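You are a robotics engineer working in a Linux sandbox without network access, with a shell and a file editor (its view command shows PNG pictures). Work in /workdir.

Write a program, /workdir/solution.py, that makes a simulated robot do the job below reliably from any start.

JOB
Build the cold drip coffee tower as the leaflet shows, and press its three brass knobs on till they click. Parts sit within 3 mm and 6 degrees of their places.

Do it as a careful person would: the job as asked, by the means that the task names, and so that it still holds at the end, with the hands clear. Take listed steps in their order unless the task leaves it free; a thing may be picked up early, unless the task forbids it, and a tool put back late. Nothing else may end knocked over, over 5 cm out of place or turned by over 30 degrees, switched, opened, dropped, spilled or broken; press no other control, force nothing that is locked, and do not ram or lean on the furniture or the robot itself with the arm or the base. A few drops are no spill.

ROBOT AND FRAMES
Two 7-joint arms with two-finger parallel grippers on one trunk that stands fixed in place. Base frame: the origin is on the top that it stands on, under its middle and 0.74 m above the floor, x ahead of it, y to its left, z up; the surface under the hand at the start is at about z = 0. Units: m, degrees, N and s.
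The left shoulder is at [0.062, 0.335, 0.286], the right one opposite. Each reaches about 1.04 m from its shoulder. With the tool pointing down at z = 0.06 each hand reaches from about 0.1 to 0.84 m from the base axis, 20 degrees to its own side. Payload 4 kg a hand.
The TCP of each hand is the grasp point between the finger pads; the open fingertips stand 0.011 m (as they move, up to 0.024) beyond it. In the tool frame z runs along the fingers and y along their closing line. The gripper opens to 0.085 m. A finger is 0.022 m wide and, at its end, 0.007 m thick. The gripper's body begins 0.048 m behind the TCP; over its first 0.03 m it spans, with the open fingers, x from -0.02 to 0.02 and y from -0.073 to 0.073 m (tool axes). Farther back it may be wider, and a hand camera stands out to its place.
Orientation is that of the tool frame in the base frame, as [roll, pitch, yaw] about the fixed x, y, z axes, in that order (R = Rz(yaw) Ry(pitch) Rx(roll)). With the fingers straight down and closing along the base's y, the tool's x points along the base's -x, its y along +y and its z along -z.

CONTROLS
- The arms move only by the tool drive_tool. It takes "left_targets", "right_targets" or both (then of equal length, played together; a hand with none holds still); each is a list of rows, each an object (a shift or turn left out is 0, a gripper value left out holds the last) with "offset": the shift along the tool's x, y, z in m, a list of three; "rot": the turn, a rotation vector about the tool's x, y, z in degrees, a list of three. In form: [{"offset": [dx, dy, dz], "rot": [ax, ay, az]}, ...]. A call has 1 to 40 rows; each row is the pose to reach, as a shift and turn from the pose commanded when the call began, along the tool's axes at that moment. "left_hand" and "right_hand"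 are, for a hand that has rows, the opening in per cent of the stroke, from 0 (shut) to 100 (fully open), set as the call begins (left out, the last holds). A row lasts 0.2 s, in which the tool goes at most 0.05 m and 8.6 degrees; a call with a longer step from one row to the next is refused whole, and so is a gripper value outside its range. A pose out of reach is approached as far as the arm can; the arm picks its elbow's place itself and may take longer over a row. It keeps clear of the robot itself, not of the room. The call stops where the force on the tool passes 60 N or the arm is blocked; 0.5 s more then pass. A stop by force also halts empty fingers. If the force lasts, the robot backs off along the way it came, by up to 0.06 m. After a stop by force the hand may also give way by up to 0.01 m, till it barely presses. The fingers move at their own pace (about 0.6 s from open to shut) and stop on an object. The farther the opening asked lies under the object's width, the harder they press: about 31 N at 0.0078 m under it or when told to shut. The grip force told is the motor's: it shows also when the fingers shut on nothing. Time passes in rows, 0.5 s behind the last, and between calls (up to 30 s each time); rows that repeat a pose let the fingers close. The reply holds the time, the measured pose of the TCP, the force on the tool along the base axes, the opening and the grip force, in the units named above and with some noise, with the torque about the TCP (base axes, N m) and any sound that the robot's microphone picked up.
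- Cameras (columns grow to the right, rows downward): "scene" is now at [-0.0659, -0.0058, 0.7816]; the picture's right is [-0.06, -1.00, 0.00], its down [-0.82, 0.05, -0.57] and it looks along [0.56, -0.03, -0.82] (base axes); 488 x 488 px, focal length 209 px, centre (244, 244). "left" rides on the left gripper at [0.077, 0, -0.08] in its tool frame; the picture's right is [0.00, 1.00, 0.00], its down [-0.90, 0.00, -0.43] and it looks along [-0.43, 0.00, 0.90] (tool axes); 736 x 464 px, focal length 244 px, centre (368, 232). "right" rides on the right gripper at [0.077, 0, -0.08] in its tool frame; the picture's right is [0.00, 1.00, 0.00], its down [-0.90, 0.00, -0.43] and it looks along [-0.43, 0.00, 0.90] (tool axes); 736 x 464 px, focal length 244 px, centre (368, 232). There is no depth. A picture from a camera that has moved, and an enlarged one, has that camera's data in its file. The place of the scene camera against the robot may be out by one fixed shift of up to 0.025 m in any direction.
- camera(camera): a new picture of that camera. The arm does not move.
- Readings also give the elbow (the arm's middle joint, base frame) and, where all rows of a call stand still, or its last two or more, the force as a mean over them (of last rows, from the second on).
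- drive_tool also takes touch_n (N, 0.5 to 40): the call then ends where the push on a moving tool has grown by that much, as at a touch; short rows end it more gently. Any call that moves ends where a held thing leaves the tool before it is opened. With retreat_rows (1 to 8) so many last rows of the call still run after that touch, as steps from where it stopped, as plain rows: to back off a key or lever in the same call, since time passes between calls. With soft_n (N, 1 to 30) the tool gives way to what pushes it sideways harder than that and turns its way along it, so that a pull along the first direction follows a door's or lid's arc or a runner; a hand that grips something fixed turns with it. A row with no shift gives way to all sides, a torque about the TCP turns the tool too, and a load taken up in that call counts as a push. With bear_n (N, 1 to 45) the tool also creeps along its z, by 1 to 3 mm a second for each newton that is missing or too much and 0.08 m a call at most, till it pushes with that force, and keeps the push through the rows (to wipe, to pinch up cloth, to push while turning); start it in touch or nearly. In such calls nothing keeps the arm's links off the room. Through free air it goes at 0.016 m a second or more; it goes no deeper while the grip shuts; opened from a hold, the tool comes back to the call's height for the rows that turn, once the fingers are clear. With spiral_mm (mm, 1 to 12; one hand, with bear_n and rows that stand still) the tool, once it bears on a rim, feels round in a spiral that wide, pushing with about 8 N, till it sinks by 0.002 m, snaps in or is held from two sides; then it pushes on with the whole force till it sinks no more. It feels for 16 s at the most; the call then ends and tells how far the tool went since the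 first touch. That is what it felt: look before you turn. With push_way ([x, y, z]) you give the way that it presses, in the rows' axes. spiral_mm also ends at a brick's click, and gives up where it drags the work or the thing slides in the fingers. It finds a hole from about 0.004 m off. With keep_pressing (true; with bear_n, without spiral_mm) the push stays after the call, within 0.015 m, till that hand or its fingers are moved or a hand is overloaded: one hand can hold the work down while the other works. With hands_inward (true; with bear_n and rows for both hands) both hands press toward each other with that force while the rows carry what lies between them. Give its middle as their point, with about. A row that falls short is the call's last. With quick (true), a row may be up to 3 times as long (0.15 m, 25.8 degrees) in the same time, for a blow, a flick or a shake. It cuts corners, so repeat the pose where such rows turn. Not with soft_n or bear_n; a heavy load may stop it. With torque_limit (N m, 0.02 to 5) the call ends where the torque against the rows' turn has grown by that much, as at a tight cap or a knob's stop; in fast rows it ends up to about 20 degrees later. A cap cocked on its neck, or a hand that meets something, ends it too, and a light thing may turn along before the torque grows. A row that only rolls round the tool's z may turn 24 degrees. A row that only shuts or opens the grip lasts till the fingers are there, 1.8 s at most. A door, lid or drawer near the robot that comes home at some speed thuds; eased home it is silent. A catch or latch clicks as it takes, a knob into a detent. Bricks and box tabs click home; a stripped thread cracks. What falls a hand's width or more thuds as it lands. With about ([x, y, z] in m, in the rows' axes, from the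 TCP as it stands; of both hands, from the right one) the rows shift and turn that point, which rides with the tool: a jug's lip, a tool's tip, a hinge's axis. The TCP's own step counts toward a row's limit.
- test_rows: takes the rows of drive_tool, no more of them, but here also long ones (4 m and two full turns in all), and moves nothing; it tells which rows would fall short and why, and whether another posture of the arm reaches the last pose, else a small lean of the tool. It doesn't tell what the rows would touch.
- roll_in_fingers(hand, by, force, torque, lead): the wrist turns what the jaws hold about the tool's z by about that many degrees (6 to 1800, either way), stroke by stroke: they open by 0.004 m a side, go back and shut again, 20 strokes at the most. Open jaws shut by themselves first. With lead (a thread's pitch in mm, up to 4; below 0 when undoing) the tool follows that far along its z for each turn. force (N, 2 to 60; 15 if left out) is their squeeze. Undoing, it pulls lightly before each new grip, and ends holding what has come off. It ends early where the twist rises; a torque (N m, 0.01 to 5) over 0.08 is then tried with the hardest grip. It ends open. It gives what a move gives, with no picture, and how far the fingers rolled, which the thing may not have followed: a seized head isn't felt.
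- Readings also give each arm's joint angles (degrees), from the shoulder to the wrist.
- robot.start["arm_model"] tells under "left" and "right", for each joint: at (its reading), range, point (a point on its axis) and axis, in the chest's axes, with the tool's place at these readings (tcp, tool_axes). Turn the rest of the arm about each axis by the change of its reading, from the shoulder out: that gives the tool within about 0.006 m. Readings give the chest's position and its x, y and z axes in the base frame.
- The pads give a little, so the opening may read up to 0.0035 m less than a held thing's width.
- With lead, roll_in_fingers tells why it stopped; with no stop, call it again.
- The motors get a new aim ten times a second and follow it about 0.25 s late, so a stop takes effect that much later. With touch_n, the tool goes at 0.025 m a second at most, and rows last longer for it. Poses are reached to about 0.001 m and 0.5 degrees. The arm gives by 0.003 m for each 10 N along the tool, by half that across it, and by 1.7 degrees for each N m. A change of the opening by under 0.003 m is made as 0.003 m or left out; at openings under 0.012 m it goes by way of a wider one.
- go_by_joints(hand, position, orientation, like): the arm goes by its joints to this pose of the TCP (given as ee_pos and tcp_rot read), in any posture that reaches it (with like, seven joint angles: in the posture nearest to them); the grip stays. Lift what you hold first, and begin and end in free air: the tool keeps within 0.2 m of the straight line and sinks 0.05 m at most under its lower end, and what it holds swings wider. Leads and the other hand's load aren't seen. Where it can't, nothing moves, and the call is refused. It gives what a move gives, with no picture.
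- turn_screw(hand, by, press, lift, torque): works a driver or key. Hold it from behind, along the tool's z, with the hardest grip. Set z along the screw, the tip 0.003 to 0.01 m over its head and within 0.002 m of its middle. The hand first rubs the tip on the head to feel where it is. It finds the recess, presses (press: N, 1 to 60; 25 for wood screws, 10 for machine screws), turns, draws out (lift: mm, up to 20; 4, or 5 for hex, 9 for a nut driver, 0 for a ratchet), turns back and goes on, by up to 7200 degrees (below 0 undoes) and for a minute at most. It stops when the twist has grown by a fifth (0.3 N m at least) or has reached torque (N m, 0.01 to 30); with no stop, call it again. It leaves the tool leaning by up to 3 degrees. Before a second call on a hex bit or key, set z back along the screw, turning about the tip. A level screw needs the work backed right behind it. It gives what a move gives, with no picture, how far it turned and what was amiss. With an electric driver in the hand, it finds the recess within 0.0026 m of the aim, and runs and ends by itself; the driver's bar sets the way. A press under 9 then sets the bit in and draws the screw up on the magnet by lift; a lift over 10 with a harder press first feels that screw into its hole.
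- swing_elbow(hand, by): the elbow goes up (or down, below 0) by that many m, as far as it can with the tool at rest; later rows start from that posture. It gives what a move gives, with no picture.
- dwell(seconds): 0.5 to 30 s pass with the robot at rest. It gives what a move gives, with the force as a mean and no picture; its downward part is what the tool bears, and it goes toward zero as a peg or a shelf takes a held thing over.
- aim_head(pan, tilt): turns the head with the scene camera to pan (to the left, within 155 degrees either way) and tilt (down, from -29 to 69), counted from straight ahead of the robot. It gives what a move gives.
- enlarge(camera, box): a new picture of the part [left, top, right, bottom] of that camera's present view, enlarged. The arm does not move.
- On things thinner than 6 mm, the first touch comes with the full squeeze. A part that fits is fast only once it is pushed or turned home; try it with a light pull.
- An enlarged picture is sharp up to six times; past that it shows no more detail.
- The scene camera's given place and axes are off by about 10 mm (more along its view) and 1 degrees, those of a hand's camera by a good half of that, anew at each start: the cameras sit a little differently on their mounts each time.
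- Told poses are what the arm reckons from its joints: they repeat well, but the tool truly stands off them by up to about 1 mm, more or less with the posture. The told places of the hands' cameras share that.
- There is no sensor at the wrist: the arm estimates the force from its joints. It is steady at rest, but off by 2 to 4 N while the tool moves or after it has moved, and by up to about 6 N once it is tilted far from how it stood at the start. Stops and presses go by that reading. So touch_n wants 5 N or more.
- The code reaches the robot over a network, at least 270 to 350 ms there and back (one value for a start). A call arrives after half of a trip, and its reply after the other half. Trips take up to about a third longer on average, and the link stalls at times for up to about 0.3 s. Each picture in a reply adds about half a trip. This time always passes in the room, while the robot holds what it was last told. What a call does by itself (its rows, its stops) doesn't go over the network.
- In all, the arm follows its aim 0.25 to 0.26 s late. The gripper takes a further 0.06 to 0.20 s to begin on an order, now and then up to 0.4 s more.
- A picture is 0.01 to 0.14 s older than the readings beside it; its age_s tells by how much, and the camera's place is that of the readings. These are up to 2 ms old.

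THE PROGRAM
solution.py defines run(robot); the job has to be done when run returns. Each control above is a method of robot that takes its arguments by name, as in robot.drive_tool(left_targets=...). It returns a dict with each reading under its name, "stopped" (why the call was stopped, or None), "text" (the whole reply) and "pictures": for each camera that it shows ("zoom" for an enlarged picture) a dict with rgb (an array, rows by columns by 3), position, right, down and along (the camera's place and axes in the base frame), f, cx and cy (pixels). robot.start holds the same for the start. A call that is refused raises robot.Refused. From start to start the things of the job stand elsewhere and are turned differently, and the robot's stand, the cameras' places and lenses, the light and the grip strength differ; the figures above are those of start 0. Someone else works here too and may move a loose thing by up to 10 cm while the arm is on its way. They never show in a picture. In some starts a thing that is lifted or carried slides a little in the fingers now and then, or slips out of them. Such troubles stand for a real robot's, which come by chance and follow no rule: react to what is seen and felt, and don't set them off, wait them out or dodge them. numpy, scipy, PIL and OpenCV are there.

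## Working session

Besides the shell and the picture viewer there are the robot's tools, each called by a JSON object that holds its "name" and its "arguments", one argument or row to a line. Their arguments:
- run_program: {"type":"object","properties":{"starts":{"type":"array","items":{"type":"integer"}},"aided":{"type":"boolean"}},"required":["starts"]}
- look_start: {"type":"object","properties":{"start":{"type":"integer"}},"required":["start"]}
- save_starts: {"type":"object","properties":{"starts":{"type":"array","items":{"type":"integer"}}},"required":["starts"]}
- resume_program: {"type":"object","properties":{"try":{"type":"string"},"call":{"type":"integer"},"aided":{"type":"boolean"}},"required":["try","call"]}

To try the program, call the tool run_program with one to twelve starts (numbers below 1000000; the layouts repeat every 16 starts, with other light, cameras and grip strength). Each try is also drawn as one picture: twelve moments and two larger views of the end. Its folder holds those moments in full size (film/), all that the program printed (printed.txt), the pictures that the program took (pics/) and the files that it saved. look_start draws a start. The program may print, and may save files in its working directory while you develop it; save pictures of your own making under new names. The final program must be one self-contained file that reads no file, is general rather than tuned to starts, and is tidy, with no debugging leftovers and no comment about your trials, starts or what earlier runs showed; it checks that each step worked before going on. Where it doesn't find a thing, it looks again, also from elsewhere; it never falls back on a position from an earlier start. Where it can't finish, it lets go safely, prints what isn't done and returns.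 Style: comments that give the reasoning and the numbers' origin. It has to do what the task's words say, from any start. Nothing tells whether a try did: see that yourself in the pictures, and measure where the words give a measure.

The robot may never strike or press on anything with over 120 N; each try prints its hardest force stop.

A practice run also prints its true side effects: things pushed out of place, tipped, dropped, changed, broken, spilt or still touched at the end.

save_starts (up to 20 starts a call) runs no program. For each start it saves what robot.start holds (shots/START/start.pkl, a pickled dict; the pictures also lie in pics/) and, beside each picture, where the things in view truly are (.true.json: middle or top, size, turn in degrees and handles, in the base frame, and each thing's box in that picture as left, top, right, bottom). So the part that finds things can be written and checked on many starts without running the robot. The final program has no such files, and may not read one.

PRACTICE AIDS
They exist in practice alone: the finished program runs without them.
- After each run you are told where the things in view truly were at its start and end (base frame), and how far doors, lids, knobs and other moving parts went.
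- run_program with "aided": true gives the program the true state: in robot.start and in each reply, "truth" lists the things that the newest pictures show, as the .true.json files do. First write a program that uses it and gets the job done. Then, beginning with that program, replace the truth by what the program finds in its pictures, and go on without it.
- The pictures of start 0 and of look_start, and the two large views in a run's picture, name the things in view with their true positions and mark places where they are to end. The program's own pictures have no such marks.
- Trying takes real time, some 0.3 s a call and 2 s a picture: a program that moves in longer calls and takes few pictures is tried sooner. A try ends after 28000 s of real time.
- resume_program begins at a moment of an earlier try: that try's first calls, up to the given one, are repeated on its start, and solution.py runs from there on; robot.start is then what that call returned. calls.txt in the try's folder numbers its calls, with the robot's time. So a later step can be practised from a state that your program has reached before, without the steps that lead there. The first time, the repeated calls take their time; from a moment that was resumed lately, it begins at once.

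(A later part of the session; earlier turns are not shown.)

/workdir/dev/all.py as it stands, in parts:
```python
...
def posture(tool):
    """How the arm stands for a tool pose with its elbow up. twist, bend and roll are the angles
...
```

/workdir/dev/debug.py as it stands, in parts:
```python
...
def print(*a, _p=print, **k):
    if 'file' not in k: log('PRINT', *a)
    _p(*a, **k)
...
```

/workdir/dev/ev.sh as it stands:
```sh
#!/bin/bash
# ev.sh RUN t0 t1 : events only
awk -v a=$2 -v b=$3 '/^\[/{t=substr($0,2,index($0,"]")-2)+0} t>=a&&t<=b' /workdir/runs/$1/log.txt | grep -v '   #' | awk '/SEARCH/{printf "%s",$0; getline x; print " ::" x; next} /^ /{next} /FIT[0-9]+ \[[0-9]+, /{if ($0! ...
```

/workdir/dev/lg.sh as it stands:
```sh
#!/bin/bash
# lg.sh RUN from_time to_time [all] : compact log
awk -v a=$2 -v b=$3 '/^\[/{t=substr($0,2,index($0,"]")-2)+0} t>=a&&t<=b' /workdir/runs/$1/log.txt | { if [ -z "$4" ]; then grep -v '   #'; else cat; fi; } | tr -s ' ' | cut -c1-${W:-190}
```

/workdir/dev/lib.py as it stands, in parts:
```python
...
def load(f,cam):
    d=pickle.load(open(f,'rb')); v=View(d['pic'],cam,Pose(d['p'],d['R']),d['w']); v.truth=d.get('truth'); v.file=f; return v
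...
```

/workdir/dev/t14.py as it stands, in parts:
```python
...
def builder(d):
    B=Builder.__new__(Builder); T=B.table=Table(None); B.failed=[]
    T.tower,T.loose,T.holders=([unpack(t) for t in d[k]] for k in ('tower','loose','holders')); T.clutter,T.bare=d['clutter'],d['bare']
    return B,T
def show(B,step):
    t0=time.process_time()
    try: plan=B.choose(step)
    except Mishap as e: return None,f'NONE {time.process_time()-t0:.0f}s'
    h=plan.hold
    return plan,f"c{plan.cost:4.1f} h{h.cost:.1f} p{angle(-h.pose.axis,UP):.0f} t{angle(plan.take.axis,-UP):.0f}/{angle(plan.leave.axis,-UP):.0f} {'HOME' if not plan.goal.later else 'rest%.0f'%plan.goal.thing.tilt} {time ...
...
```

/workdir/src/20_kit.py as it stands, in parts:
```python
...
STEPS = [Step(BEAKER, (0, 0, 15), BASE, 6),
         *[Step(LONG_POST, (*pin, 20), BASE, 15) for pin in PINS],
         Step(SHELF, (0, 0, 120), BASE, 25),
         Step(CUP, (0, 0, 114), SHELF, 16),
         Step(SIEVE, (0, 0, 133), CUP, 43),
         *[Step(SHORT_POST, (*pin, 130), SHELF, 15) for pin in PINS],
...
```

```bash
cd /workdir; grep -n "FAULT\|PRINT" runs/018_start81/log.txt | cut -c1-160; echo; W=230 dev/lg.sh 018_start81 1240 1480 all | head -90
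```

```text
1:[   0.0] FAULTS /workdir/runs/018_start81 81 {4: 0.48, 8: 0.44, 12: 0.21, 15: 0.45} set() set()
119:[ 226.4] FAULT drop shelf 72 [203.6 186.4  70.3]
123:[ 231.4] PRINT shelf: it slipped out of the fingers
217:[ 407.9] FAULT drop short post 69 [216.3  41.1 128.5]
221:[ 412.7] PRINT short post: it slipped out of the fingers
331:[ 625.8] FAULT drop knob 49 [340.6 101.8  67.2]
335:[ 630.7] PRINT knob: it slipped out of the fingers
365:[ 699.8] PRINT knob: it slipped out of the fingers
410:[ 812.3] PRINT knob: none is to be seen where the hand can take it
462:[ 986.2] PRINT knob: it is no longer where it was
488:[1064.2] PRINT knob: none is to be seen where the hand can take it
540:[1162.9] PRINT knob: it is not seen in its place
579:[1243.9] FAULT drop needle 64 [328.9  88.5 102.5]
583:[1250.6] PRINT needle: it slipped out of the fingers
615:[1336.4] PRINT needle: it slipped out of the fingers
660:[1455.8] PRINT needle: the arm did not get where it should
672:[1481.2] PRINT needle: the arm did not get where it should
684:[1506.5] PRINT needle: the arm did not get where it should
696:[1532.1] PRINT needle: the arm did not get where it should
707:[1556.5] PRINT needle: the arm did not get where it should
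719:[1581.8] PRINT needle: the arm did not get where it should
720:[1581.8] PRINT Stopped: the needle could not be fitted. Not fitted: needle, lid

[1240.2] #442 drive 2 {} -> [337.3 68. 129.2] F [1.5, 0.3, 0.1] w 13.9 q [ 44 36 -17 93 12 53 -6] ez 0.63 
[1242.3] #443 drive 6 {} -> [331.8 80.1 112.7] F [1.1, -0.1, 0.0] w 13.9 q [ 72 54 -2 71 30 84 -24] ez 0.53 
[1243.9] #444 drive 4 {} -> [328.9 88.5 102.5] F [1.7, -2.2, -1.9] w 13.9 q [ 81 73 5 49 36 108 -23] ez 0.41 
[1243.9] FAULT drop needle 64 [328.9 88.5 102.5]
[1245.3] #445 drive 2 {'right_hand': 30.6} -> [328.7 87.6 101.7] F [1.4, -2.2, -1.5] w 26.4 q [ 81 73 5 50 36 108 -23] ez 0.41 
[1248.8] #446 drive 3 {} -> [328.7 88. 145.1] F [1.6, -1.5, -1.9] w 26.4 q [100 80 67 52 -8 103 8] ez 0.35 
[1250.6] #447 drive 3 {'right_hand': 0.0} -> [328.8 88. 144.9] F [1.6, -1.6, -2.0] w 0.0 q [100 81 67 52 -8 103 8] ez 0.35 
[1250.6] PRINT needle: it slipped out of the fingers
[1253.1] #448 drive 6 {} -> [328.2 88. 144.2] F [0.8, -1.1, -1.1] w 0.0 q [101 74 67 60 -14 95 26] ez 0.4 
[1255.7] #449 swing 0 {'by': 0.1} -> [328.5 87.8 144.7] F [1.0, -0.9, -1.6] w 0.0 q [86 62 21 59 20 96 2] ez 0.48 
[1257.7] #450 drive 6 {} -> [329.3 87.6 144.5] F [0.6, -0.2, -0.6] w 0.0 q [78 50 10 70 19 84 24] ez 0.55 
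[1259.8] #451 drive 6 {} -> [328.6 88.3 145.8] F [1.4, -0.6, 0.1] w 0.0 q [66 41 -1 80 16 70 50] ez 0.6 
[1261.9] #452 drive 6 {} -> [329. 88. 259.8] F [0.0, -0.5, 0.0] w 0.0 q [ 48 29 -15 78 7 74 85] ez 0.66 
[1263.2] #453 drive 2 {} -> [328.9 87.8 259.8] F [0.2, -0.9, 0.5] w 0.0 q [ 48 29 -15 78 7 74 85] ez 0.66 
[1268.0] #455 drive 17 {} -> [328.4 87.7 259.6] F [1.4, -0.5, 1.1] w 0.0 q [61 27 6 79 -3 73 3] ez 0.66 
[1272.8] #457 drive 17 {} -> [328.9 88.3 266.1] F [0.9, -1.6, 0.0] w 0.0 q [ 73 28 26 79 -12 76 -79] ez 0.65 
[1272.8] FIT114 [134, 135, 136] 0.78 moved [0.1 0.1 0.2] lid [523.7 91.6 22.9] tilt 0.5 err [0.7 0.6 0.9] true tilt 0
[1272.8] SEARCH needle [134, 135, 136] 6.6s 
 0.66 needle [370.6 72.6 14. ] tilt 85.3 err [0.6 0.6 1. ] true tilt 86 
 0.34 needle [439.9 20.2 173.5] tilt 9.4 err [ 69.9 -51.8 160.5] true tilt 86 
 0.25 needle [413.1 31.9 173.5] tilt 9.5 err [ 43.1 -40.1 160.5] true tilt 86
[1285.7] #459 drive 24 {} -> [324.4 87.5 200.5] F [1.3, -0.3, -1.4] w 0.0 q [ 50 31 -12 85 7 64 58] ez 0.65 
[1288.2] #460 drive 8 {} -> [322.5 87.9 199.5] F [0.0, -0.8, 0.6] w 0.0 q [ 44 32 -22 86 13 64 94] ez 0.64 
[1293.6] #462 drive 20 {} -> [400.8 111.9 200.2] F [1.2, 0.1, -1.3] w 0.0 q [55 38 5 71 -4 71 4] ez 0.61 
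[1299.2] #464 drive 21 {} -> [396.7 30.9 365.6] F [0.6, -0.2, -0.8] w 0.0 q [ 64 26 30 64 -13 92 -94] ez 0.66 
[1299.2] SEARCH needle [137, 138, 139] 5.8s 
 0.81 needle [370.9 72.5 13.5] tilt 84.0 err [0.9 0.5 0.5] true tilt 86
[1299.2] FIT115 [137, 138, 139] 0.81 moved [ 0. 0. -0.] needle [370.9 72.5 13.5] tilt 84.0 err [0.9 0.5 0.5] true tilt 86
[1299.2] ===== needle 16
[1299.2] PLAN needle [370.9 72.5 13.5] tilt 84.0 err [0.9 0.5 0.5] true tilt 86 cost 24.95 hold 5.0 w 14 pitch 60 rest [336.8 67.9 45. ] tilt 0 take tilt 24 head -112 leave tilt 60 head 125 14.5s
[1322.5] #466 drive 6 {} -> [394.6 44.5 293.1] F [0.4, -0.1, -0.7] w 0.0 q [ 62 31 24 68 -10 87 -74] ez 0.64 
[1324.5] #467 drive 6 {} -> [392.3 67.8 274.8] F [1.1, -0.1, -0.3] w 0.0 q [ 60 38 17 59 -7 94 -46] ez 0.61 
[1326.5] #468 drive 6 {} -> [389.8 87.4 225.5] F [0.8, 0.3, 0.3] w 0.0 q [ 57 48 9 52 -2 98 -17] ez 0.57 
[1328.5] #469 drive 6 {} -> [385.4 110.6 82.9] F [0.9, 1.1, -1.3] w 0.0 q [56 63 1 47 4 93 11] ez 0.47 
[1329.7] #470 drive 2 {} -> [386.1 108.7 76.9] F [1.2, 0.7, -1.1] w 0.0 q [56 64 1 48 4 92 11] ez 0.47 
[1329.7] FIT116 [140] 0.85 moved [-0.8 -0.7 -0.4] needle [370.1 71.8 13.1] tilt 85.5 err [ 0.1 -0.2 0.1] true tilt 86
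[1333.4] #472 drive 12 {'touch_n': 8, 'right_hand': 27.1} -> [385.9 109.9 34.5] F [0.4, 0.8, 1.4] w 22.8 q [56 68 1 46 4 90 11] ez 0.44 
[1335.0] #473 drive 2 {'right_hand': 0.0} -> [386. 109.9 34.8] F [0.8, 1.5, 0.9] w 13.9 q [56 68 1 46 4 91 11] ez 0.44 
[1336.4] #474 drive 6 {} -> [385.8 109.6 75.7] F [0.9, 1.2, -0.7] w 0.0 q [56 65 1 45 4 95 10] ez 0.46 stopped in row 4 : the held thing left the tool; the commanded pose is now the measured one
[1336.4] PRINT needle: it slipped out of the fingers
[1338.6] #475 drive 6 {} -> [385.8 109.2 122.9] F [-0.6, 0.4, -1.7] w 0.0 q [57 58 4 50 1 93 -5] ez 0.51 
[1340.7] #476 drive 6 {} -> [386.2 110.2 125.3] F [0.4, 0.5, -1.9] w 0.0 q [ 60 52 10 62 -5 80 -33] ez 0.55 
[1342.7] #477 drive 6 {} -> [385.7 109.7 177. ] F [0.9, -1.2, 0.3] w 0.0 q [ 63 42 18 70 -11 75 -60] ez 0.59 
[1344.7] #478 drive 6 {} -> [385.3 108.8 259.6] F [0.8, 0.8, -1.8] w 0.0 q [ 66 35 23 68 -13 79 -80] ez 0.63 
[1349.5] #480 drive 17 {} -> [386.4 109.8 259.4] F [1.6, -0.3, -0.6] w 0.0 q [54 35 2 66 -2 79 2] ez 0.63 
[1354.2] #482 drive 17 {} -> [385.1 110.3 260.2] F [1.3, 1.0, -0.1] w 0.0 q [ 44 36 -18 66 11 79 83] ez 0.63 
[1354.2] FIT117 [141, 142, 143] 0.82 moved [ 0.1 0.1 -0.3] lid [523.9 91.7 22.7] tilt 0.6 err [0.9 0.7 0.7] true tilt 0
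[1354.2] SEARCH needle [141, 142, 143] 7.5s 
 0.68 needle [387.8 64.1 14.4] tilt 87.1 err [0.8 1.1 1.4] true tilt 86 
 0.46 needle [431.5 69.6 32.2] tilt 82.1 err [44.5 6.6 19.2] true tilt 86 
 0.23 needle [393.4 93.7 33.4] tilt 4.7 err [ 6.4 30.7 20.4] true tilt 86
[1368.3] #484 drive 25 {} -> [407.1 41.1 369.8] F [0.4, 0.5, -1.0] w 0.0 q [ 56 28 17 59 -8 94 -53] ez 0.66 
[1371.0] #485 drive 9 {} -> [413.4 21.8 406.2] F [1.3, 0.0, 0.8] w 0.0 q [ 58 27 26 54 -12 101 -96] ez 0.66 
[1376.6] #487 drive 21 {} -> [419.1 101.7 239.6] F [0.9, 0.1, -0.8] w 0.0 q [51 38 2 65 -1 78 1] ez 0.62 
[1382.2] #489 drive 21 {} -> [340.5 81.3 200.4] F [2.0, 0.4, -0.4] w 0.0 q [ 41 33 -24 85 14 65 94] ez 0.64 
[1382.2] SEARCH needle [144, 145, 146] 6.2s 
 0.74 needle [387.7 64.1 13.7] tilt 85.3 err [0.7 1.1 0.7] true tilt 86
[1382.2] FIT118 [144, 145, 146] 0.74 moved [ 0. 0. -0.] needle [387.7 64.1 13.7] tilt 85.3 err [0.7 1.1 0.7] true tilt 86
[1382.2] ===== needle 16
[1382.2] PLAN needle [387.7 64.1 13.7] tilt 85.3 err [0.7 1.1 0.7] true tilt 86 cost 25.86 hold 5.0 w 14 pitch 60 rest [336.8 67.9 45. ] tilt 0 take tilt 25 head -130 leave tilt 60 head 125 14.5s
[1405.8] #491 drive 6 {} -> [355.1 83.9 181.1] F [0.4, 0.0, -0.8] w 0.0 q [ 44 38 -18 78 11 70 76] ez 0.62 
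[1407.8] #492 drive 6 {} -> [377.7 88. 167.9] F [0.8, 0.7, -0.8] w 0.0 q [49 46 -8 65 5 82 50] ez 0.58 
[1409.8] #493 drive 6 {} -> [399.2 92.4 160.3] F [0.7, 1.0, 0.3] w 0.0 q [51 55 1 50 -1 96 21] ez 0.53 
[1411.9] #494 drive 6 {} -> [414.1 95.6 89.4] F [1.2, 1.9, 0.3] w 0.0 q [ 52 66 5 40 -4 100 2] ez 0.46 
[1412.9] #495 drive 1 {} -> [414. 94.9 75.3] F [1.4, 2.2, 1.3] w 0.0 q [52 66 5 42 -4 97 2] ez 0.45 
[1412.9] FIT119 [147] 0.81 moved [-0.9 -0.9 -0.4] needle [386.9 63.2 13.3] tilt 85.7 err [-0.1 0.2 0.3] true tilt 86
[1416.7] #497 drive 12 {'touch_n': 8, 'right_hand': 27.1} -> [413.2 94.8 34.5] F [1.1, 0.0, -1.8] w 22.8 q [52 70 5 42 -4 94 2] ez 0.43 
[1418.3] #498 drive 2 {'right_hand': 0.0} -> [413.3 94.9 34.8] F [1.2, 0.0, -1.7] w 13.9 q [52 70 5 42 -4 94 2] ez 0.43 
[1420.3] #499 drive 6 {} -> [403. 93.5 81.7] F [0.7, 1.4, -2.1] w 13.9 q [ 57 64 10 46 -2 95 -14] ez 0.47 
[1422.4] #500 drive 6 {} -> [379.6 90.1 97.1] F [0.5, 0.5, -3.1] w 13.9 q [ 71 62 23 54 0 92 -44] ez 0.48 
[1424.4] #501 drive 6 {} -> [359.1 88.1 117.4] F [2.8, -0.4, -1.8] w 13.9 q [ 83 63 34 57 2 92 -75] ez 0.47 
[1426.4] #502 drive 6 {} -> [337.9 84.3 126.2] F [0.4, -1.8, -2.1] w 13.9 q [ 94 68 44 60 3 92 -104] ez 0.44 
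[1428.2] #503 swing 0 {'by': 0.0} -> [337.6 84.4 126.4] F [0.2, -1.6, -1.9] w 13.9 q [ 86 64 24 59 19 94 -115] ez 0.47 
[1429.6] #504 drive 5 {} -> [331.2 83.9 126.2] F [1.5, -2.2, -0.6] w 13.9 q [ 90 66 27 60 19 95 -124] ez 0.45 
[1431.0] #505 drive 6 {} -> [331.2 83.9 126.2] F [1.4, -2.2, -0.6] w 13.9 q [ 90 66 27 60 19 95 -124] ez 0.45 
[1436.9] #506 drive 20 {} -> [ 430.5 -259.2 489.9] F [1.6, 0.3, -1.3] w 13.9 q [114 30 99 93 26 76 -71] ez 0.65 
[1443.0] #507 go_by 0 {'position': [0.4, -0.3, 0.5], 'like': [11, 10, 0, 80, 0, 90, -56], 'orientation': [180.0, 0.0, -45.0]} -> [ 429.9 -260.2 489.2] F [0.6, -1.0, -1.8] w 13.9 q [ 21 11 14 61 -2 109 -53] ez 0.7 
[1445.2] #508 drive 6 {} -> [ 414.7 -211. 386.1] F [1.0, -0.2, 0.4] w 13.9 q [ 27 8 10 84 -2 89 -63] ez 0.7 
[1447.3] #509 drive 6 {} -> [ 393.8 -137.1 318.8] F [1.7, -0.3, -0.8] w 13.9 q [ 36 11 5 92 2 77 -80] ez 0.7 
[1449.4] #510 drive 6 {} -> [369.8 -64.4 319.5] F [0.6, -0.7, 0.0] w 13.9 q [ 50 15 1 87 11 80 -101] ez 0.69 
[1451.4] #511 drive 6 {} -> [348.6 9.6 293.2] F [0.7, -1.7, -0.4] w 13.9 q [ 67 29 2 78 24 89 -122] ez 0.65 
[1453.4] #512 drive 6 {} -> [326.3 81.8 169.7] F [2.4, -2.0, -2.0] w 13.9 q [ 83 61 8 60 34 102 -137] ez 0.49 
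[1454.4] #513 drive 3 {} -> [326.2 81.3 169.7] F [2.0, -1.7, -1.8] w 13.9 q [ 83 61 8 60 34 102 -137] ez 0.49 
[1455.8] #514 drive 5 {} -> [326.2 81.4 168.4] F [1.6, -1.6, -2.0] w 13.9 q [ 83 61 8 60 34 102 -137] ez 0.49 
[1455.8] PRINT needle: the arm did not get where it should
[1457.4] #515 drive 5 {} -> [326.1 81.4 168.5] F [1.5, -1.6, -2.0] w 13.9 q [ 83 61 8 60 34 102 -137] ez 0.49 
[1458.8] #516 drive 5 {} -> [326.2 81.4 168.5] F [1.6, -1.5, -1.9] w 13.9 q [ 83 61 8 60 34 102 -137] ez 0.49 
[1463.8] #517 drive 19 {} -> [ 427.5 -261. 490.4] F [1.1, -1.2, -1.5] w 13.7 q [ 106 10 63 95 50 91 -101] ez 0.7 
[1468.5] #518 go_by 0 {'position': [0.4, -0.3, 0.5], 'like': [11, 10, 0, 80, 0, 90, -56], 'orientation': [180.0, 0.0, -45.0]} -> [ 430.2 -259.7 489.8] F [2.0, -0.5, -0.6] w 13.7 q [ 20 10 13 61 -2 108 -53] ez 0.7 
[1470.7] #519 drive 6 {} -> [ 414.4 -211.2 386. ] F [0.9, 0.8, -0.7] w 13.7 q [ 26 8 9 84 -1 88 -64] ez 0.7 
```

```bash
cd /workdir; sed -n 510,516p runs/018_start81/calls.txt | cut -c1-300; cat > dev/t32.py <<'E'
from t14 import *
import re
f=sorted(glob.glob('/workdir/runs/018_start81/v/state*.pkl')); print(f[-3:])
d=pickle.load(open(f[-1],'rb')); B,T=builder(d)
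plan,s=show(B,STEPS[15]); print(s)
for name,t in (('take',plan.take),('leave',plan.leave)):
    print(name,t.p,t.axis,posture(t))
E
cd dev; OMP_NUM_THREADS=1 python t32.py; head -12 ../runs/018_start81/log.txt | cut -c1-900
```

```text
510 1449.4 s drive_tool
511 1451.4 s drive_tool
512 1453.4 s drive_tool
513 1454.4 s drive_tool
514 1455.8 s drive_tool
515 1457.4 s drive_tool
516 1458.8 s drive_tool
['/workdir/runs/018_start81/v/state437.pkl', '/workdir/runs/018_start81/v/state465.pkl', '/workdir/runs/018_start81/v/state490.pkl']
c25.9 h5.0 p60 t25/60 rest0 16s
take [0.41 0.1  0.04] [-0.27 -0.33 -0.9 ] Posture(elbow=array([ 0.31, -0.03,  0.43]), wrist=array([0.5 , 0.2 , 0.32]), stretch=np.float64(0.6889646972248386), twist=np.float64(0.27085590744515997), bend=np.float64(93.98063830598551), roll=np.float64(-0.7625147272086531))
leave [0.33 0.08 0.09] [ 0.5  -0.71 -0.5 ] Posture(elbow=array([0.13, 0.05, 0.43]), wrist=array([0.17, 0.3 , 0.24]), stretch=np.float64(0.6487985713370941), twist=np.float64(38.54744238693256), bend=np.float64(101.22342271075841), roll=np.float64(-144.76094343697878))
[   0.0] FAULTS /workdir/runs/018_start81 81 {4: 0.48, 8: 0.44, 12: 0.21, 15: 0.45} set() set()
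[   5.0]   #1 drive 0 {} -> [ 384.1 -252.8  351.4] F [0.0, -0.1, 0.0] w 85.2 q [124 -30  76  97  29  91 131] ez 0.65 
[   7.0]   #2 drive 6 {} -> [ 429.2 -259.9  490.9] F [0.3, 0.2, 0.2] w 85.2 q [141 -29  85  62  32 116 140] ez 0.66 
[  17.7]   #3 go_by 0 {'position': [0.4, -0.3, 0.5], 'like': [11, 10, 0, 80, 0, 90, -56], 'orientation': [180.0, 0.0, -45.0]} -> [ 430.5 -260.2  490.1] F [0.4, -1.4, -1.2] w 85.2 q [ 21  11  14  61  -3 109 -53] ez 0.7 
[  20.1]   #4 drive 7 {} -> [ 429.3 -258.9  389.8] F [0.6, 0.0, -0.4] w 85.2 q [ 22   8  13  83  -2  89 -54] ez 0.7 
[  20.1] ['stopped', 'text', '1.00 times; it has an f, cx and cy of its own', 'truth', 'pictures'] 1.00 times; it has an f, cx and cy of its own {'position': array([ 0.5, -0.3,  0.5]), 'right': array([-0.7, -0.7, -0. ]), 'down': array([-0.6,  0.6,  0.4]), 'along': array([-0.3,  0.3, -0.9]), 'f': 244.2, 'cx': 368.0, 'cy': 232.0, 'age_s': 0.053}
[  20.1] SEARCH base [1] 6.1s 
          0.88 base [429.1 -30.4  25.7] tilt 3.2 
[  31.0]   #6 drive 17 {} -> [454.4  -6.8 342.6] F [1.2, -0.4, -0.2] w 85.2 q [34 28 -9 63  4 89  2] ez 0.66 
[  34.6]   #8 drive 11 {} -> [ 607.9 -164.5  344. ] F [-0.2, 0.7, -0.9] w 85.2 q [14 38 -6 45  4 96 26] ez 0.62 
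[  38.1]   #10 drive 10 {} -> [ 519.8 -304.2  333.1] F [0.2, -0.8, -0.1] w 85.2 q [-1 21 -6 76  2 83 39] ez 0.68 
[  40.3]   #13 drive 1 {} -> [ 504.5 -288.3  333.5] F [0.9, -0.3, -0.5] w 85.2 q [ 1 19 -6 79  2 82 37] ez 0.68 
```

View /workdir/runs/018_start81/film/11_1684s.png

```text
The path /workdir/runs/018_start81/film/11_1684s.png does not exist. Please provide a valid path.
```

```bash
cd /workdir; ls runs/018_start81/film; python - <<'E'
import pickle,glob,numpy as np
f=sorted(glob.glob('/workdir/shots/*/start.pkl'))[0]; d=pickle.load(open(f,'rb')); print(f, list(d))
for j in d['arm_model']['left']['joints'] if 'joints' in d['arm_model']['left'] else d['arm_model']['left']: print(j)
E
```

```text
00_0s.png
01_50s.png
02_120s.png
03_180s.png
04_268s.png
05_391s.png
06_515s.png
07_710s.png
08_1015s.png
09_1262s.png
10_1481s.png
11_1644s.png
/workdir/shots/0/start.pkl ['stopped', 'text', 'time_s', 'left_ee_pos', 'left_tcp_rot', 'left_wrist_force', 'left_wrist_torque', 'left_width', 'left_grip_force', 'left_joint angles', 'left_elbow', 'right_ee_pos', 'right_tcp_rot', 'right_wrist_force', 'right_wrist_torque', 'right_width', 'right_grip_force', 'right_joint angles', 'right_elbow', 'chest position', 'chest axes', 'head pan, tilt', 'pictures', 'arm_model']
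at
range
point
axis
slides
tcp
tool_axes
```

View /workdir/runs/018_start81/film.png

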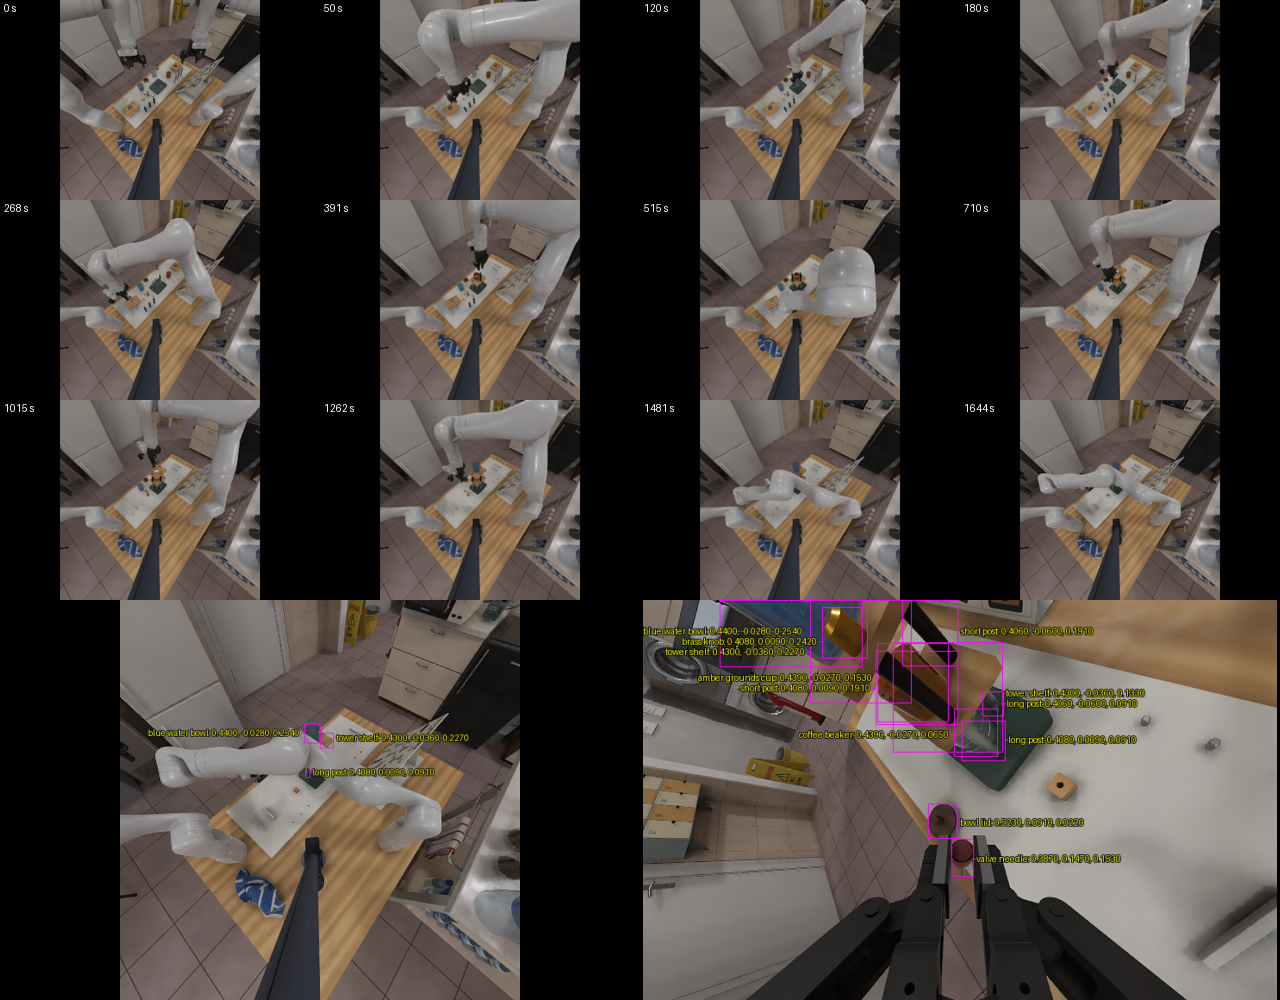

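```bash
cd /workdir; W=215 dev/ev.sh 018_start81 620 1200 | head -70
```

```text
[ 625.8] FAULT drop knob 49 [340.6 101.8 67.2]
[ 630.7] PRINT knob: it slipped out of the fingers
[ 649.6] SEARCH knob [68, 69, 70] 4.3s :: 0.59 knob [388.1 90. 15.7] tilt 4.4 err [65.1 68. -2.3] true tilt 0 
[ 674.0] SEARCH knob [71, 72, 73] 5.0s :: 0.76 knob [397.1 86.6 0.9] tilt 77.1 err [ 74.1 64.6 -17.1] true tilt 0
[ 674.0] PLAN knob [323.5 22.9 18.4] tilt 0.9 err [0.5 0.9 0.4] true tilt 0 cost 3.10 hold 1.4 w 18 pitch 0 HOME take tilt 1 head -90 leave tilt 0 head 135 4.7s
[ 692.0] FIT72 [74] 0.92 moved [-0. -0.5 -1.1] knob [323.5 22.4 17.3] tilt 0.7 err [ 0.5 0.4 -0.7] true tilt 0
[ 699.8] PRINT knob: it slipped out of the fingers
[ 715.0] FIT75 [75, 76, 77] 0.31 moved [0. 0. 0.] knob [397.1 86.6 0.9] tilt 77.1 err [ 89.1 65.6 -17.1] true tilt 0
[ 715.0] SEARCH knob [75, 76, 77] 5.3s :: 0.83 knob [308. 22. 17.6] tilt 1.5 err [ 0. 1. -0.4] true tilt 0 
[ 740.4] SEARCH knob [78, 79, 80] 7.1s :: 0.92 knob [308.3 22.1 17.7] tilt 0.4 err [ 0.3 1.1 -0.3] true tilt 0
[ 768.4] SEARCH knob [81, 82, 83] 5.1s :: 0.70 knob [392.4 88.5 10.2] tilt 76.2 err [84.4 67.5 -7.8] true tilt 0
[ 768.4] PLAN knob [308.3 22.1 17.7] tilt 0.4 err [ 0.3 1.1 -0.3] true tilt 0 cost 1.62 hold 0.0 w 18 pitch 0 HOME take tilt 0 head -88 leave tilt 0 head -135 5.7s
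[ 785.0] FIT78 [84] 0.91 moved [-0.2 -0.6 -0.6] knob [308.1 21.5 17.1] tilt 0.5 err [ 0.1 0.5 -0.9] true tilt 0
[ 795.1] FIT79 [85] 0.81 moved [-0.5 -0.8 -0. ] knob [407.1 8.5 274.4] tilt 0.7 err [ 0.1 -0.5 -0.6] true tilt 0
[ 795.1] FIT80 [85] 0.85 moved [0.2 0.3 0.6] shelf [431. -35.8 227.6] tilt 0.1 err [1. 1.2 0.6] true tilt 0
[ 800.4] LOWER True [0.3 0.4 1.1]
[ 803.4] FIT81 [86] 0.91 moved [-0.9 -0.4 0.9] knob [407.7 9.2 242.4] tilt 0.6 err [-0.3 0.2 -0.6] true tilt 0
[ 812.3] PRINT knob: none is to be seen where the hand can take it
[ 830.2] FIT85 [87, 88, 89] 0.42 moved [0. 0. 0.] knob [392.5 88.5 10.1] tilt 76.2 err [ -15.5 79.5 -231.9] true tilt 0
[ 830.2] SEARCH knob [87, 88, 89] 14.9s :: 0.90 knob [373.9 -64.4 146.9] tilt 67.5 err [-32.1 -4.4 -95.1] true tilt 0 
[ 865.2] SEARCH knob [90, 91, 92] 0.0s ::[ 885.2] SEARCH knob [93, 94, 95] 5.7s 
[ 911.1] SEARCH knob [96, 97, 98] 0.0s ::[ 934.9] FIT87 [99, 100, 101, 102, 103, 104] 0.82 moved [ 0.1 -0.2 -0.4] bowl [410.3 135.3 45.5] tilt 0.1 err [ 0.3 1.3 -0.5] true tilt 0
[ 934.9] SEARCH knob [99, 100, 101, 102, 103, 104] 20.2s :: 0.52 knob [388.5 89.9 13.6] tilt 6.5 err [ -19.5 80.9 -228.4] true tilt 0 
[ 972.2] SEARCH knob [105, 106, 107] 4.2s :: 0.70 knob [385.7 89.9 21.7] tilt 113.1 err [ -22.3 80.9 -220.3] true tilt 0
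[ 972.2] PLAN knob [385.7 89.9 21.7] tilt 113.2 err [ -22.3 80.9 -220.3] true tilt 0 cost 41.24 hold 12.3 w 18 pitch 110 rest [623.2 -12.5 17. ] tilt 90 take tilt 6 head -158 leave tilt 20 head -75 3.8s
[ 986.2] FIT91 [108] 0.38 moved [0. 0. 0.] knob [385.7 89.9 21.7] tilt 113.2 err [ -22.3 80.9 -220.3] true tilt 0
[ 986.2] PRINT knob: it is no longer where it was
[1002.7] SEARCH knob [109, 110, 111] 5.5s :: 0.68 knob [464.9 -52.4 150.2] tilt 90.3 err [ 58.9 7.6 -91.8] true tilt 0 
[1027.7] SEARCH knob [112, 113, 114] 15.2s :: 0.39 knob [456.3 -53.8 150. ] tilt 89.7 err [ 50.3 6.2 -92. ] true tilt 0
[1064.2] SEARCH knob [115, 116, 117] 4.6s :: 0.69 knob [389.5 89.1 15.2] tilt 76.0 err [ -18.5 80.1 -226.8] true tilt 0
[1064.2] PRINT knob: none is to be seen where the hand can take it
[1091.7] PLAN knob [388.5 89.8 16.1] tilt 79.3 err [ -19.5 80.8 -225.9] true tilt 0 cost 48.43 hold 13.9 w 19 pitch 90 rest [623.2 -12.5 17. ] tilt 90 take tilt 21 head -158 leave tilt 0 head -165 4.0s
[1103.9] FIT101 [121] 0.58 moved [-0.4 -0.7 -0. ] knob [388.1 89.1 16.1] tilt 78.8 err [ -19.9 80.1 -225.9] true tilt 0
[1117.4] FIT102 [122] 0.69 moved [ 0.6 -0.6 0.2] knob [623.1 -14.2 36.2] tilt 90.0 err [ 215.1 -23.2 -205.8] true tilt 0
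[1121.8] LOWER True [-0.2 0.6 -0.1]
[1124.7] FIT103 [123] 0.83 moved [ 4.2 2.5 -0.3] knob [627.5 -10. 16.7] tilt 87.0 err [ 219.5 -19. -225.3] true tilt 0
[1124.7] PLAN knob [627.5 -10. 16.7] tilt 87.0 err [ 219.5 -19. -225.3] true tilt 0 cost 16.78 hold 1.5 w 18 pitch 75 HOME take tilt 12 head -75 leave tilt 75 head 75 1.4s
[1131.7] FIT104 [124] 0.72 moved [ 0.2 0.1 -1. ] knob [627.6 -9.9 15.7] tilt 87.0 err [ 219.6 -18.9 -226.3] true tilt 0
[1155.0] FIT105 [125] 0.70 moved [0.1 1. 0.8] knob [476.5 -57.4 274. ] tilt 4.0 err [70.5 2.6 32. ] true tilt 0
[1155.0] FIT106 [125] 0.85 moved [-0.3 -1.1 0. ] shelf [430.7 -36.9 227. ] tilt 0.2 err [0.7 0.1 0. ] true tilt 0
[1160.1] LOWER True [-0.6 0.8 2.6]
[1162.9] FIT107 [126] 0.67 moved [0.8 2.7 2.8] knob [476.4 -57.5 244.3] tilt 2.9 err [70.4 2.5 2.3] true tilt 0
[1162.9] PRINT knob: it is not seen in its place
[1199.1] PLAN bowl [410.5 135.3 46. ] tilt 0.2 err [ 0.5 1.3 -0. ] true tilt 0 cost 0.05 hold 0.0 w 58 pitch 0 HOME take tilt 0 head -130 leave tilt 0 head -146 0.7s
```

```bash
cd /workdir; for s in 68 77 78 79; do echo == $s; grep "FAULT\|PRINT" runs/018_start$s/log.txt | cut -c1-120; done
```

```text
== 68
[   0.0] FAULTS /workdir/runs/018_start68 68 {10: 0.6, 12: 0.49, 15: 0.23, 16: 0.55} set() set()
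[ 367.9] FAULT drop shelf 67 [255.2 129.5  71.3]
[ 373.0] PRINT shelf: it slipped out of the fingers
[ 497.9] FAULT drop knob 45 [369.3  -7.4  78.8]
[ 502.7] PRINT knob: it slipped out of the fingers
[ 562.6] PRINT knob: it is no longer where it was
[ 619.6] PRINT knob: the hand met something on its way
[ 651.6] PRINT knob: the fingers did not get hold of it
[ 737.3] PRINT knob: none is to be seen where the hand can take it
[ 821.5] PRINT knob: it is not seen in its place
[ 903.4] FAULT drop needle 0 [414.6  -5.3 210.6]
[ 908.3] PRINT needle: it slipped out of the fingers
[1106.6] FAULT drop lid 69 [435.2 154.7  68.6]
[1111.3] PRINT lid: it slipped out of the fingers
[1190.5] PRINT The tower is built.
== 77
[   0.0] FAULTS /workdir/runs/018_start77 77 {5: 0.67, 6: 0.21, 11: 0.4, 14: 0.36} set() set()
[ 242.7] FAULT drop cup 0 [ 748.6 -176.7  108.7]
[ 247.7] PRINT cup: it slipped out of the fingers
[ 349.8] FAULT drop sieve 71 [ 627.9 -209.6   89.8]
[ 354.6] PRINT sieve: it slipped out of the fingers
[ 425.5] PRINT sieve: it slipped out of the fingers
[ 633.5] FAULT drop knob 46 [237.   10.4  65. ]
[ 638.1] PRINT knob: it slipped out of the fingers
[ 737.7] PRINT knob: it is no longer where it was
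[ 895.9] PRINT knob: it is not seen in its place
[ 951.9] FAULT drop bowl 47 [399.4  32.3  98.8]
[ 957.1] PRINT bowl: it slipped out of the fingers
[1112.4] PRINT The tower is built.
== 78
[   0.0] FAULTS /workdir/runs/018_start78 78 {8: 0.39, 10: 0.4, 15: 0.36, 16: 0.52} set() set()
[ 314.6] FAULT drop short post 71 [321.8 -79.5 128.7]
[ 319.0] PRINT short post: it slipped out of the fingers
[ 488.6] FAULT drop shelf 0 [232.7  79.5 104.1]
[ 493.3] PRINT shelf: it slipped out of the fingers
[ 720.8] FAULT drop needle 66 [346.9 -21.6 112.3]
[ 725.5] PRINT needle: it slipped out of the fingers
[ 818.3] PRINT needle: the fingers did not get hold of it
[ 863.4] PRINT needle: none is to be seen where the hand can take it
[1058.9] FAULT drop lid 0 [391.3 128.1 121. ]
[1063.5] PRINT lid: it slipped out of the fingers
[1134.5] PRINT The tower is built.
== 79
[   0.0] FAULTS /workdir/runs/018_start79 79 {0: 0.39, 1: 0.46, 3: 0.22, 16: 0.23} set() set()
[ 119.9] FAULT drop beaker 64 [662.  -92.6  94.8]
[ 125.1] PRINT beaker: it slipped out of the fingers
[ 246.5] FAULT drop long post 71 [ 539.  -252.1  121.5]
[ 251.9] PRINT long post: it slipped out of the fingers
[ 505.6] FAULT drop long post 0 [ 656.5 -100.   123.7]
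[ 510.3] PRINT long post: it slipped out of the fingers
[ 660.7] PRINT cup: it is no longer where it was
[1189.2] PRINT knob: it is no longer where it was
[1364.2] FAULT drop lid 46 [576.4  11.8  86.3]
[1368.9] PRINT lid: it slipped out of the fingers
[1441.6] PRINT lid: the fingers did not get hold of it
[1521.5] PRINT The tower is built.
```

```bash
cd /workdir; W=215 dev/ev.sh 018_start68 497 830 | head -50; echo; W=215 dev/ev.sh 018_start77 633 900 | head -40; cd dev; grep -n "FIT7[0-9]\|FIT9[01]" ../runs/018_start81/log.txt | cut -c1-140
```

```text
[ 497.9] FAULT drop knob 45 [369.3 -7.4 78.8]
[ 502.7] PRINT knob: it slipped out of the fingers
[ 521.6] SEARCH knob [61, 62, 63] 3.9s :: 0.66 knob [393.2 -21.2 22.4] tilt 90.4 err [15.2 92.8 4.4] true tilt 0 
[ 545.5] SEARCH knob [64, 65, 66] 6.0s :: 0.67 knob [392.1 -22.1 18.1] tilt 92.8 err [14.1 91.9 0.1] true tilt 0
[ 545.5] PLAN knob [392.1 -22.1 18.1] tilt 92.8 err [14.1 91.9 0.1] true tilt 0 cost 29.54 hold 8.3 w 19 pitch 90 rest [554.7 53.1 17. ] tilt 90 take tilt 3 head -125 leave tilt 0 head -127 4.2s
[ 562.6] FIT60 [67] 0.45 moved [0. 0. 0.] knob [392.1 -22.1 18.1] tilt 92.8 err [14.1 91.9 0.1] true tilt 0
[ 562.6] PRINT knob: it is no longer where it was
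[ 578.1] SEARCH knob [68, 69, 70] 3.6s :: 0.62 knob [392.5 -20.3 15.1] tilt 88.7 err [14.5 93.7 -2.9] true tilt 0 
[ 601.7] SEARCH knob [71, 72, 73] 5.1s :: 0.69 knob [392.3 -22. 18.1] tilt 92.5 err [14.3 92. 0.1] true tilt 0
[ 601.7] PLAN knob [392.3 -22. 18.1] tilt 92.6 err [14.3 92. 0.1] true tilt 0 cost 44.30 hold 11.8 w 19 pitch 90 rest [554.7 53.1 17. ] tilt 90 take tilt 11 head -124 leave tilt 0 head -127 3.9s
[ 619.6] PRINT knob: the hand met something on its way
[ 634.0] PLAN knob [393. -21.8 17.9] tilt 91.7 err [15. 92.2 -0.1] true tilt 0 cost 43.44 hold 11.8 w 19 pitch 90 rest [554.7 53.1 17. ] tilt 90 take tilt 2 head -124 leave tilt 0 head -127 4.4s
[ 643.8] FIT71 [77] 0.53 moved [-0.8 -1. 0. ] knob [392.2 -22.8 17.9] tilt 90.4 err [14.2 91.2 -0.1] true tilt 0
[ 651.6] PRINT knob: the fingers did not get hold of it
[ 667.2] SEARCH knob [78, 79, 80] 5.7s :: 0.70 knob [392.7 -20.7 14.2] tilt 91.2 err [14.7 93.3 -3.8] true tilt 0 
[ 693.1] SEARCH knob [81, 82, 83] 6.7s :: 0.75 knob [392.4 -22. 17.4] tilt 92.3 err [14.4 92. -0.6] true tilt 0
[ 693.1] PLAN knob [ 377.8 -114.1 18.5] tilt 0.8 err [-0.2 -0.1 0.5] true tilt 0 cost 3.02 hold 0.0 w 18 pitch 0 HOME take tilt 1 head -30 leave tilt 0 head -95 4.4s
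[ 708.9] FIT77 [84] 0.93 moved [ 0.2 -0.7 -1.2] knob [ 378. -114.8 17.3] tilt 0.7 err [-0. -0.8 -0.7] true tilt 0
[ 719.9] FIT78 [85] 0.81 moved [-0.1 -0.5 -0.1] knob [475.9 -61.8 273.5] tilt 1.1 err [-0.1 -0.8 -0.5] true tilt 1
[ 719.9] FIT79 [85] 0.87 moved [ 0.7 -0.1 0. ] shelf [ 500.6 -107.6 227. ] tilt 0.1 err [-0.4 -0.6 0. ] true tilt 0
[ 725.0] LOWER True [0.8 0.6 0.6]
[ 728.0] FIT80 [86] 0.94 moved [-0.2 -0.6 0.3] knob [477.6 -63.1 241.8] tilt 0.4 err [-0.4 -1.1 -1.2] true tilt 0
[ 737.3] PRINT knob: none is to be seen where the hand can take it
[ 757.5] PLAN knob [392.6 -21.8 17.2] tilt 92.4 err [ -85.4 40.2 -224.8] true tilt 0 cost 29.50 hold 8.3 w 19 pitch 90 rest [554.7 53.1 17. ] tilt 90 take tilt 2 head -125 leave tilt 0 head -127 4.1s
[ 767.1] FIT84 [90] 0.56 moved [ 0.3 -0.3 0. ] knob [392.9 -22.1 17.2] tilt 91.5 err [ -85.1 39.9 -224.8] true tilt 0
[ 778.1] FIT85 [91] 0.80 moved [-0.8 -1. -1.4] knob [554.2 52.1 35.7] tilt 89.9 err [ 76.2 114.1 -206.3] true tilt 0
[ 782.5] LOWER True [ 0.2 0.6 -1.2]
[ 785.6] FIT86 [92] 0.81 moved [ 0.9 1.1 -0.4] knob [555.6 54.2 16.6] tilt 87.7 err [ 77.6 116.2 -225.4] true tilt 0
[ 785.6] PLAN knob [555.6 54.2 16.6] tilt 87.7 err [ 77.6 116.2 -225.4] true tilt 0 cost 16.15 hold 1.5 w 18 pitch 75 HOME take tilt 13 head -36 leave tilt 75 head 85 0.9s
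[ 792.1] FIT87 [93] 0.81 moved [-0.3 0. -0.5] knob [555.3 54.2 16.1] tilt 89.1 err [ 77.3 116.2 -225.9] true tilt 0
[ 813.6] FIT88 [94] 0.77 moved [0.1 1.1 0.9] knob [ 546.5 -128.1 274.7] tilt 1.2 err [70.5 2.9 32.7] true tilt 0
[ 813.6] FIT89 [94] 0.86 moved [ 0.9 -1.6 0.8] shelf [ 501.5 -109.3 227.8] tilt 0.3 err [ 0.5 -2.3 0.8] true tilt 0
[ 818.7] LOWER True [-0.2 0.4 2.5]
[ 821.5] FIT90 [95] 0.80 moved [-0.4 1.3 2.4] knob [ 546.2 -130.6 243.9] tilt 5.6 err [70.2 0.4 1.9] true tilt 0
[ 821.5] PRINT knob: it is not seen in its place

[ 633.5] FAULT drop knob 46 [237. 10.4 65. ]
[ 638.1] PRINT knob: it slipped out of the fingers
[ 656.4] SEARCH knob [72, 73, 74] 3.1s :: 0.58 knob [295.5 21. 15. ] tilt 94.5 err [-25.5 -24. -3. ] true tilt 0 
[ 679.8] SEARCH knob [75, 76, 77] 6.2s :: 0.81 knob [297. 20.6 17.4] tilt 89.0 err [-24. -24.4 -0.6] true tilt 0
[ 679.8] PLAN knob [321.8 45. 18.4] tilt 0.8 err [0.8 0. 0.4] true tilt 0 cost 2.33 hold 0.0 w 18 pitch 0 HOME take tilt 1 head -120 leave tilt 0 head -145 6.5s
[ 699.0] FIT60 [78] 0.90 moved [-0.2 0. -1.1] knob [321.6 45. 17.2] tilt 0.6 err [ 0.6 0. -0.8] true tilt 0
[ 709.0] FIT61 [79] 0.76 moved [-0.4 -0.6 -1.1] knob [ 405.9 -133. 272.5] tilt 0.2 err [-0.1 -1. -1.5] true tilt 1
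[ 709.0] FIT62 [79] 0.84 moved [ 0.6 -0.2 0.1] shelf [ 430.7 -107.6 227.1] tilt 0.1 err [ 0.7 -0.6 0.1] true tilt 0
[ 714.3] LOWER True [ 0.3 -0.1 0.4]
[ 717.2] FIT63 [80] 0.92 moved [-0.5 0.2 0.4] knob [ 406.3 -131.6 241.9] tilt 0.6 err [ 0.3 -0.6 -1.1] true tilt 0
[ 726.5] PLAN knob [386.6 6.9 18.6] tilt 0.6 err [ 0.6 -0.1 0.6] true tilt 0 cost 5.97 hold 1.4 w 18 pitch 0 HOME take tilt 1 head -110 leave tilt 0 head -145 7.0s
[ 737.7] FIT64 [81] 0.00 moved [0. 0. 0.] knob [386.6 6.9 18.6] tilt 0.6 err [ 0.6 -0.1 0.6] true tilt 0
[ 737.7] PRINT knob: it is no longer where it was
[ 754.4] SEARCH knob [82, 83, 84] 10.5s :: 0.88 knob [386.7 7. 18.1] tilt 0.8 err [ 0.7 -0. 0.1] true tilt 0 
[ 785.6] SEARCH knob [85, 86, 87] 5.6s :: 0.94 knob [386.9 7.1 17.8] tilt 0.2 err [ 0.9 0.1 -0.2] true tilt 0
[ 785.6] PLAN knob [386.9 7. 17.8] tilt 0.2 err [ 0.9 0. -0.2] true tilt 0 cost 14.08 hold 7.3 w 18 pitch 0 HOME take tilt 0 head -127 leave tilt 0 head -135 9.4s
[ 808.1] FIT70 [88] 0.62 moved [-0.2 -0.1 0. ] knob [386.7 6.9 17.8] tilt 0.4 err [ 0.7 -0.1 -0.2] true tilt 0
[ 818.2] FIT71 [89] 0.90 moved [-0.3 -0.7 -1.6] knob [406.2 -63.3 272.3] tilt 0.3 err [ 0.2 -1.3 -0.7] true tilt 1
[ 818.2] FIT72 [89] 0.86 moved [0.2 0.1 0.2] shelf [ 431. -107.5 227.2] tilt 0.1 err [ 1. -0.5 0.2] true tilt 0
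[ 823.4] LOWER True [0.6 0.3 0.5]
[ 826.4] FIT73 [90] 0.93 moved [-0.3 -0.1 0.4] knob [407.8 -62.5 241.9] tilt 0.7 err [-0.2 -0.5 -1.1] true tilt 0
[ 835.8] PLAN knob [296.9 20.6 17.1] tilt 88.8 err [-111.1 82.6 -225.9] true tilt 0 cost 22.69 hold 1.5 w 18 pitch 90 rest [264.2 44.4 17. ] tilt 90 take tilt 1 head -57 leave tilt 0 head 167 3.8s
[ 844.0] FIT74 [91] 0.84 moved [ 0.4 -0.6 -1.2] knob [297.2 20. 15.9] tilt 90.7 err [-110.8 82. -226.1] true tilt 0
[ 855.9] FIT75 [92] 0.78 moved [ 0.1 0.2 -0.4] knob [264.5 44.3 36.8] tilt 90.4 err [-143.5 106.3 -205.2] true tilt 0
[ 860.3] LOWER True [-0.6 0.1 -1.2]
[ 863.4] FIT76 [93] 0.83 moved [-0. 0.1 -1.2] knob [264.2 44.5 15.8] tilt 90.8 err [-143.8 106.5 -226.2] true tilt 0
[ 863.4] PLAN knob [264.2 44.5 15.8] tilt 90.8 err [-143.8 106.5 -226.2] true tilt 0 cost 18.74 hold 3.0 w 18 pitch 75 HOME take tilt 16 head 167 leave tilt 75 head 75 3.7s
[ 870.3] FIT77 [94] 0.78 moved [0.4 0.1 0.3] knob [264.6 44.6 16. ] tilt 89.5 err [-143.4 106.6 -226. ] true tilt 0
[ 887.0] FIT78 [95] 0.76 moved [0.4 0.7 1.7] knob [ 477.2 -129.5 275.4] tilt 1.3 err [71.2 1.5 33.4] true tilt 0
[ 887.0] FIT79 [95] 0.80 moved [-0.6 0. 0.4] shelf [ 430.3 -107.5 227.4] tilt 0.1 err [ 0.3 -0.5 0.4] true tilt 0
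[ 893.0] LOWER True [0.3 0.2 2.5]
[ 895.9] FIT80 [96] 0.82 moved [0.7 0.9 2.6] knob [ 476.3 -129.2 244.1] tilt 5.4 err [70.3 1.8 2.1] true tilt 0
[ 895.9] PRINT knob: it is not seen in its place
346:[ 649.6] FIT70 [68, 69, 70] 0.75 moved [-0.2 -0.1  0.3] knob [323.5  22.9  18.4] tilt 0.9 err [0.5 0.9 0.4] true tilt 0
357:[ 674.0] FIT71 [71, 72, 73] 0.75 moved [-0. -0.  0.] knob [397.1  86.6   0.9] tilt 77.1 err [ 74.1  64.6 -17.1] true tilt 0
361:[ 692.0] FIT72 [74] 0.92 moved [-0.  -0.5 -1.1] knob [323.5  22.4  17.3] tilt 0.7 err [ 0.5  0.4 -0.7] true tilt 0
369:[ 715.0] FIT73 [75, 76, 77] 0.77 moved [-0.1  0.2  0. ] bowl [410.3 135.5  46.3] tilt 0.2 err [0.3 1.5 0.3] true tilt 0
370:[ 715.0] FIT74 [75, 76, 77] 0.65 moved [-0.2 -0.  -0. ] needle [336.2  68.1  45.7] tilt 0.2 err [0.2 1.1 0.7] true tilt 0
371:[ 715.0] FIT75 [75, 76, 77] 0.31 moved [0. 0. 0.] knob [397.1  86.6   0.9] tilt 77.1 err [ 89.1  65.6 -17.1] true tilt 0
383:[ 740.4] FIT76 [78, 79, 80] 0.92 moved [-0. -0. -0.] knob [308.3  22.1  17.7] tilt 0.4 err [ 0.3  1.1 -0.3] true tilt 0
390:[ 768.4] FIT77 [81, 82, 83] 0.70 moved [ 0.  -0.  -0.1] knob [392.5  88.5  10.1] tilt 76.2 err [84.5 67.5 -7.9] true tilt 0
394:[ 785.0] FIT78 [84] 0.91 moved [-0.2 -0.6 -0.6] knob [308.1  21.5  17.1] tilt 0.5 err [ 0.1  0.5 -0.9] true tilt 0
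398:[ 795.1] FIT79 [85] 0.81 moved [-0.5 -0.8 -0. ] knob [407.1   8.5 274.4] tilt 0.7 err [ 0.1 -0.5 -0.6] true tilt 0
457:[ 972.2] FIT90 [105, 106, 107] 0.70 moved [-0.  0.  0.] knob [385.7  89.9  21.7] tilt 113.2 err [ -22.3   80.9 -220.3] true tilt 0
461:[ 986.2] FIT91 [108] 0.38 moved [0. 0. 0.] knob [385.7  89.9  21.7] tilt 113.2 err [ -22.3   80.9 -220.3] true tilt 0
```

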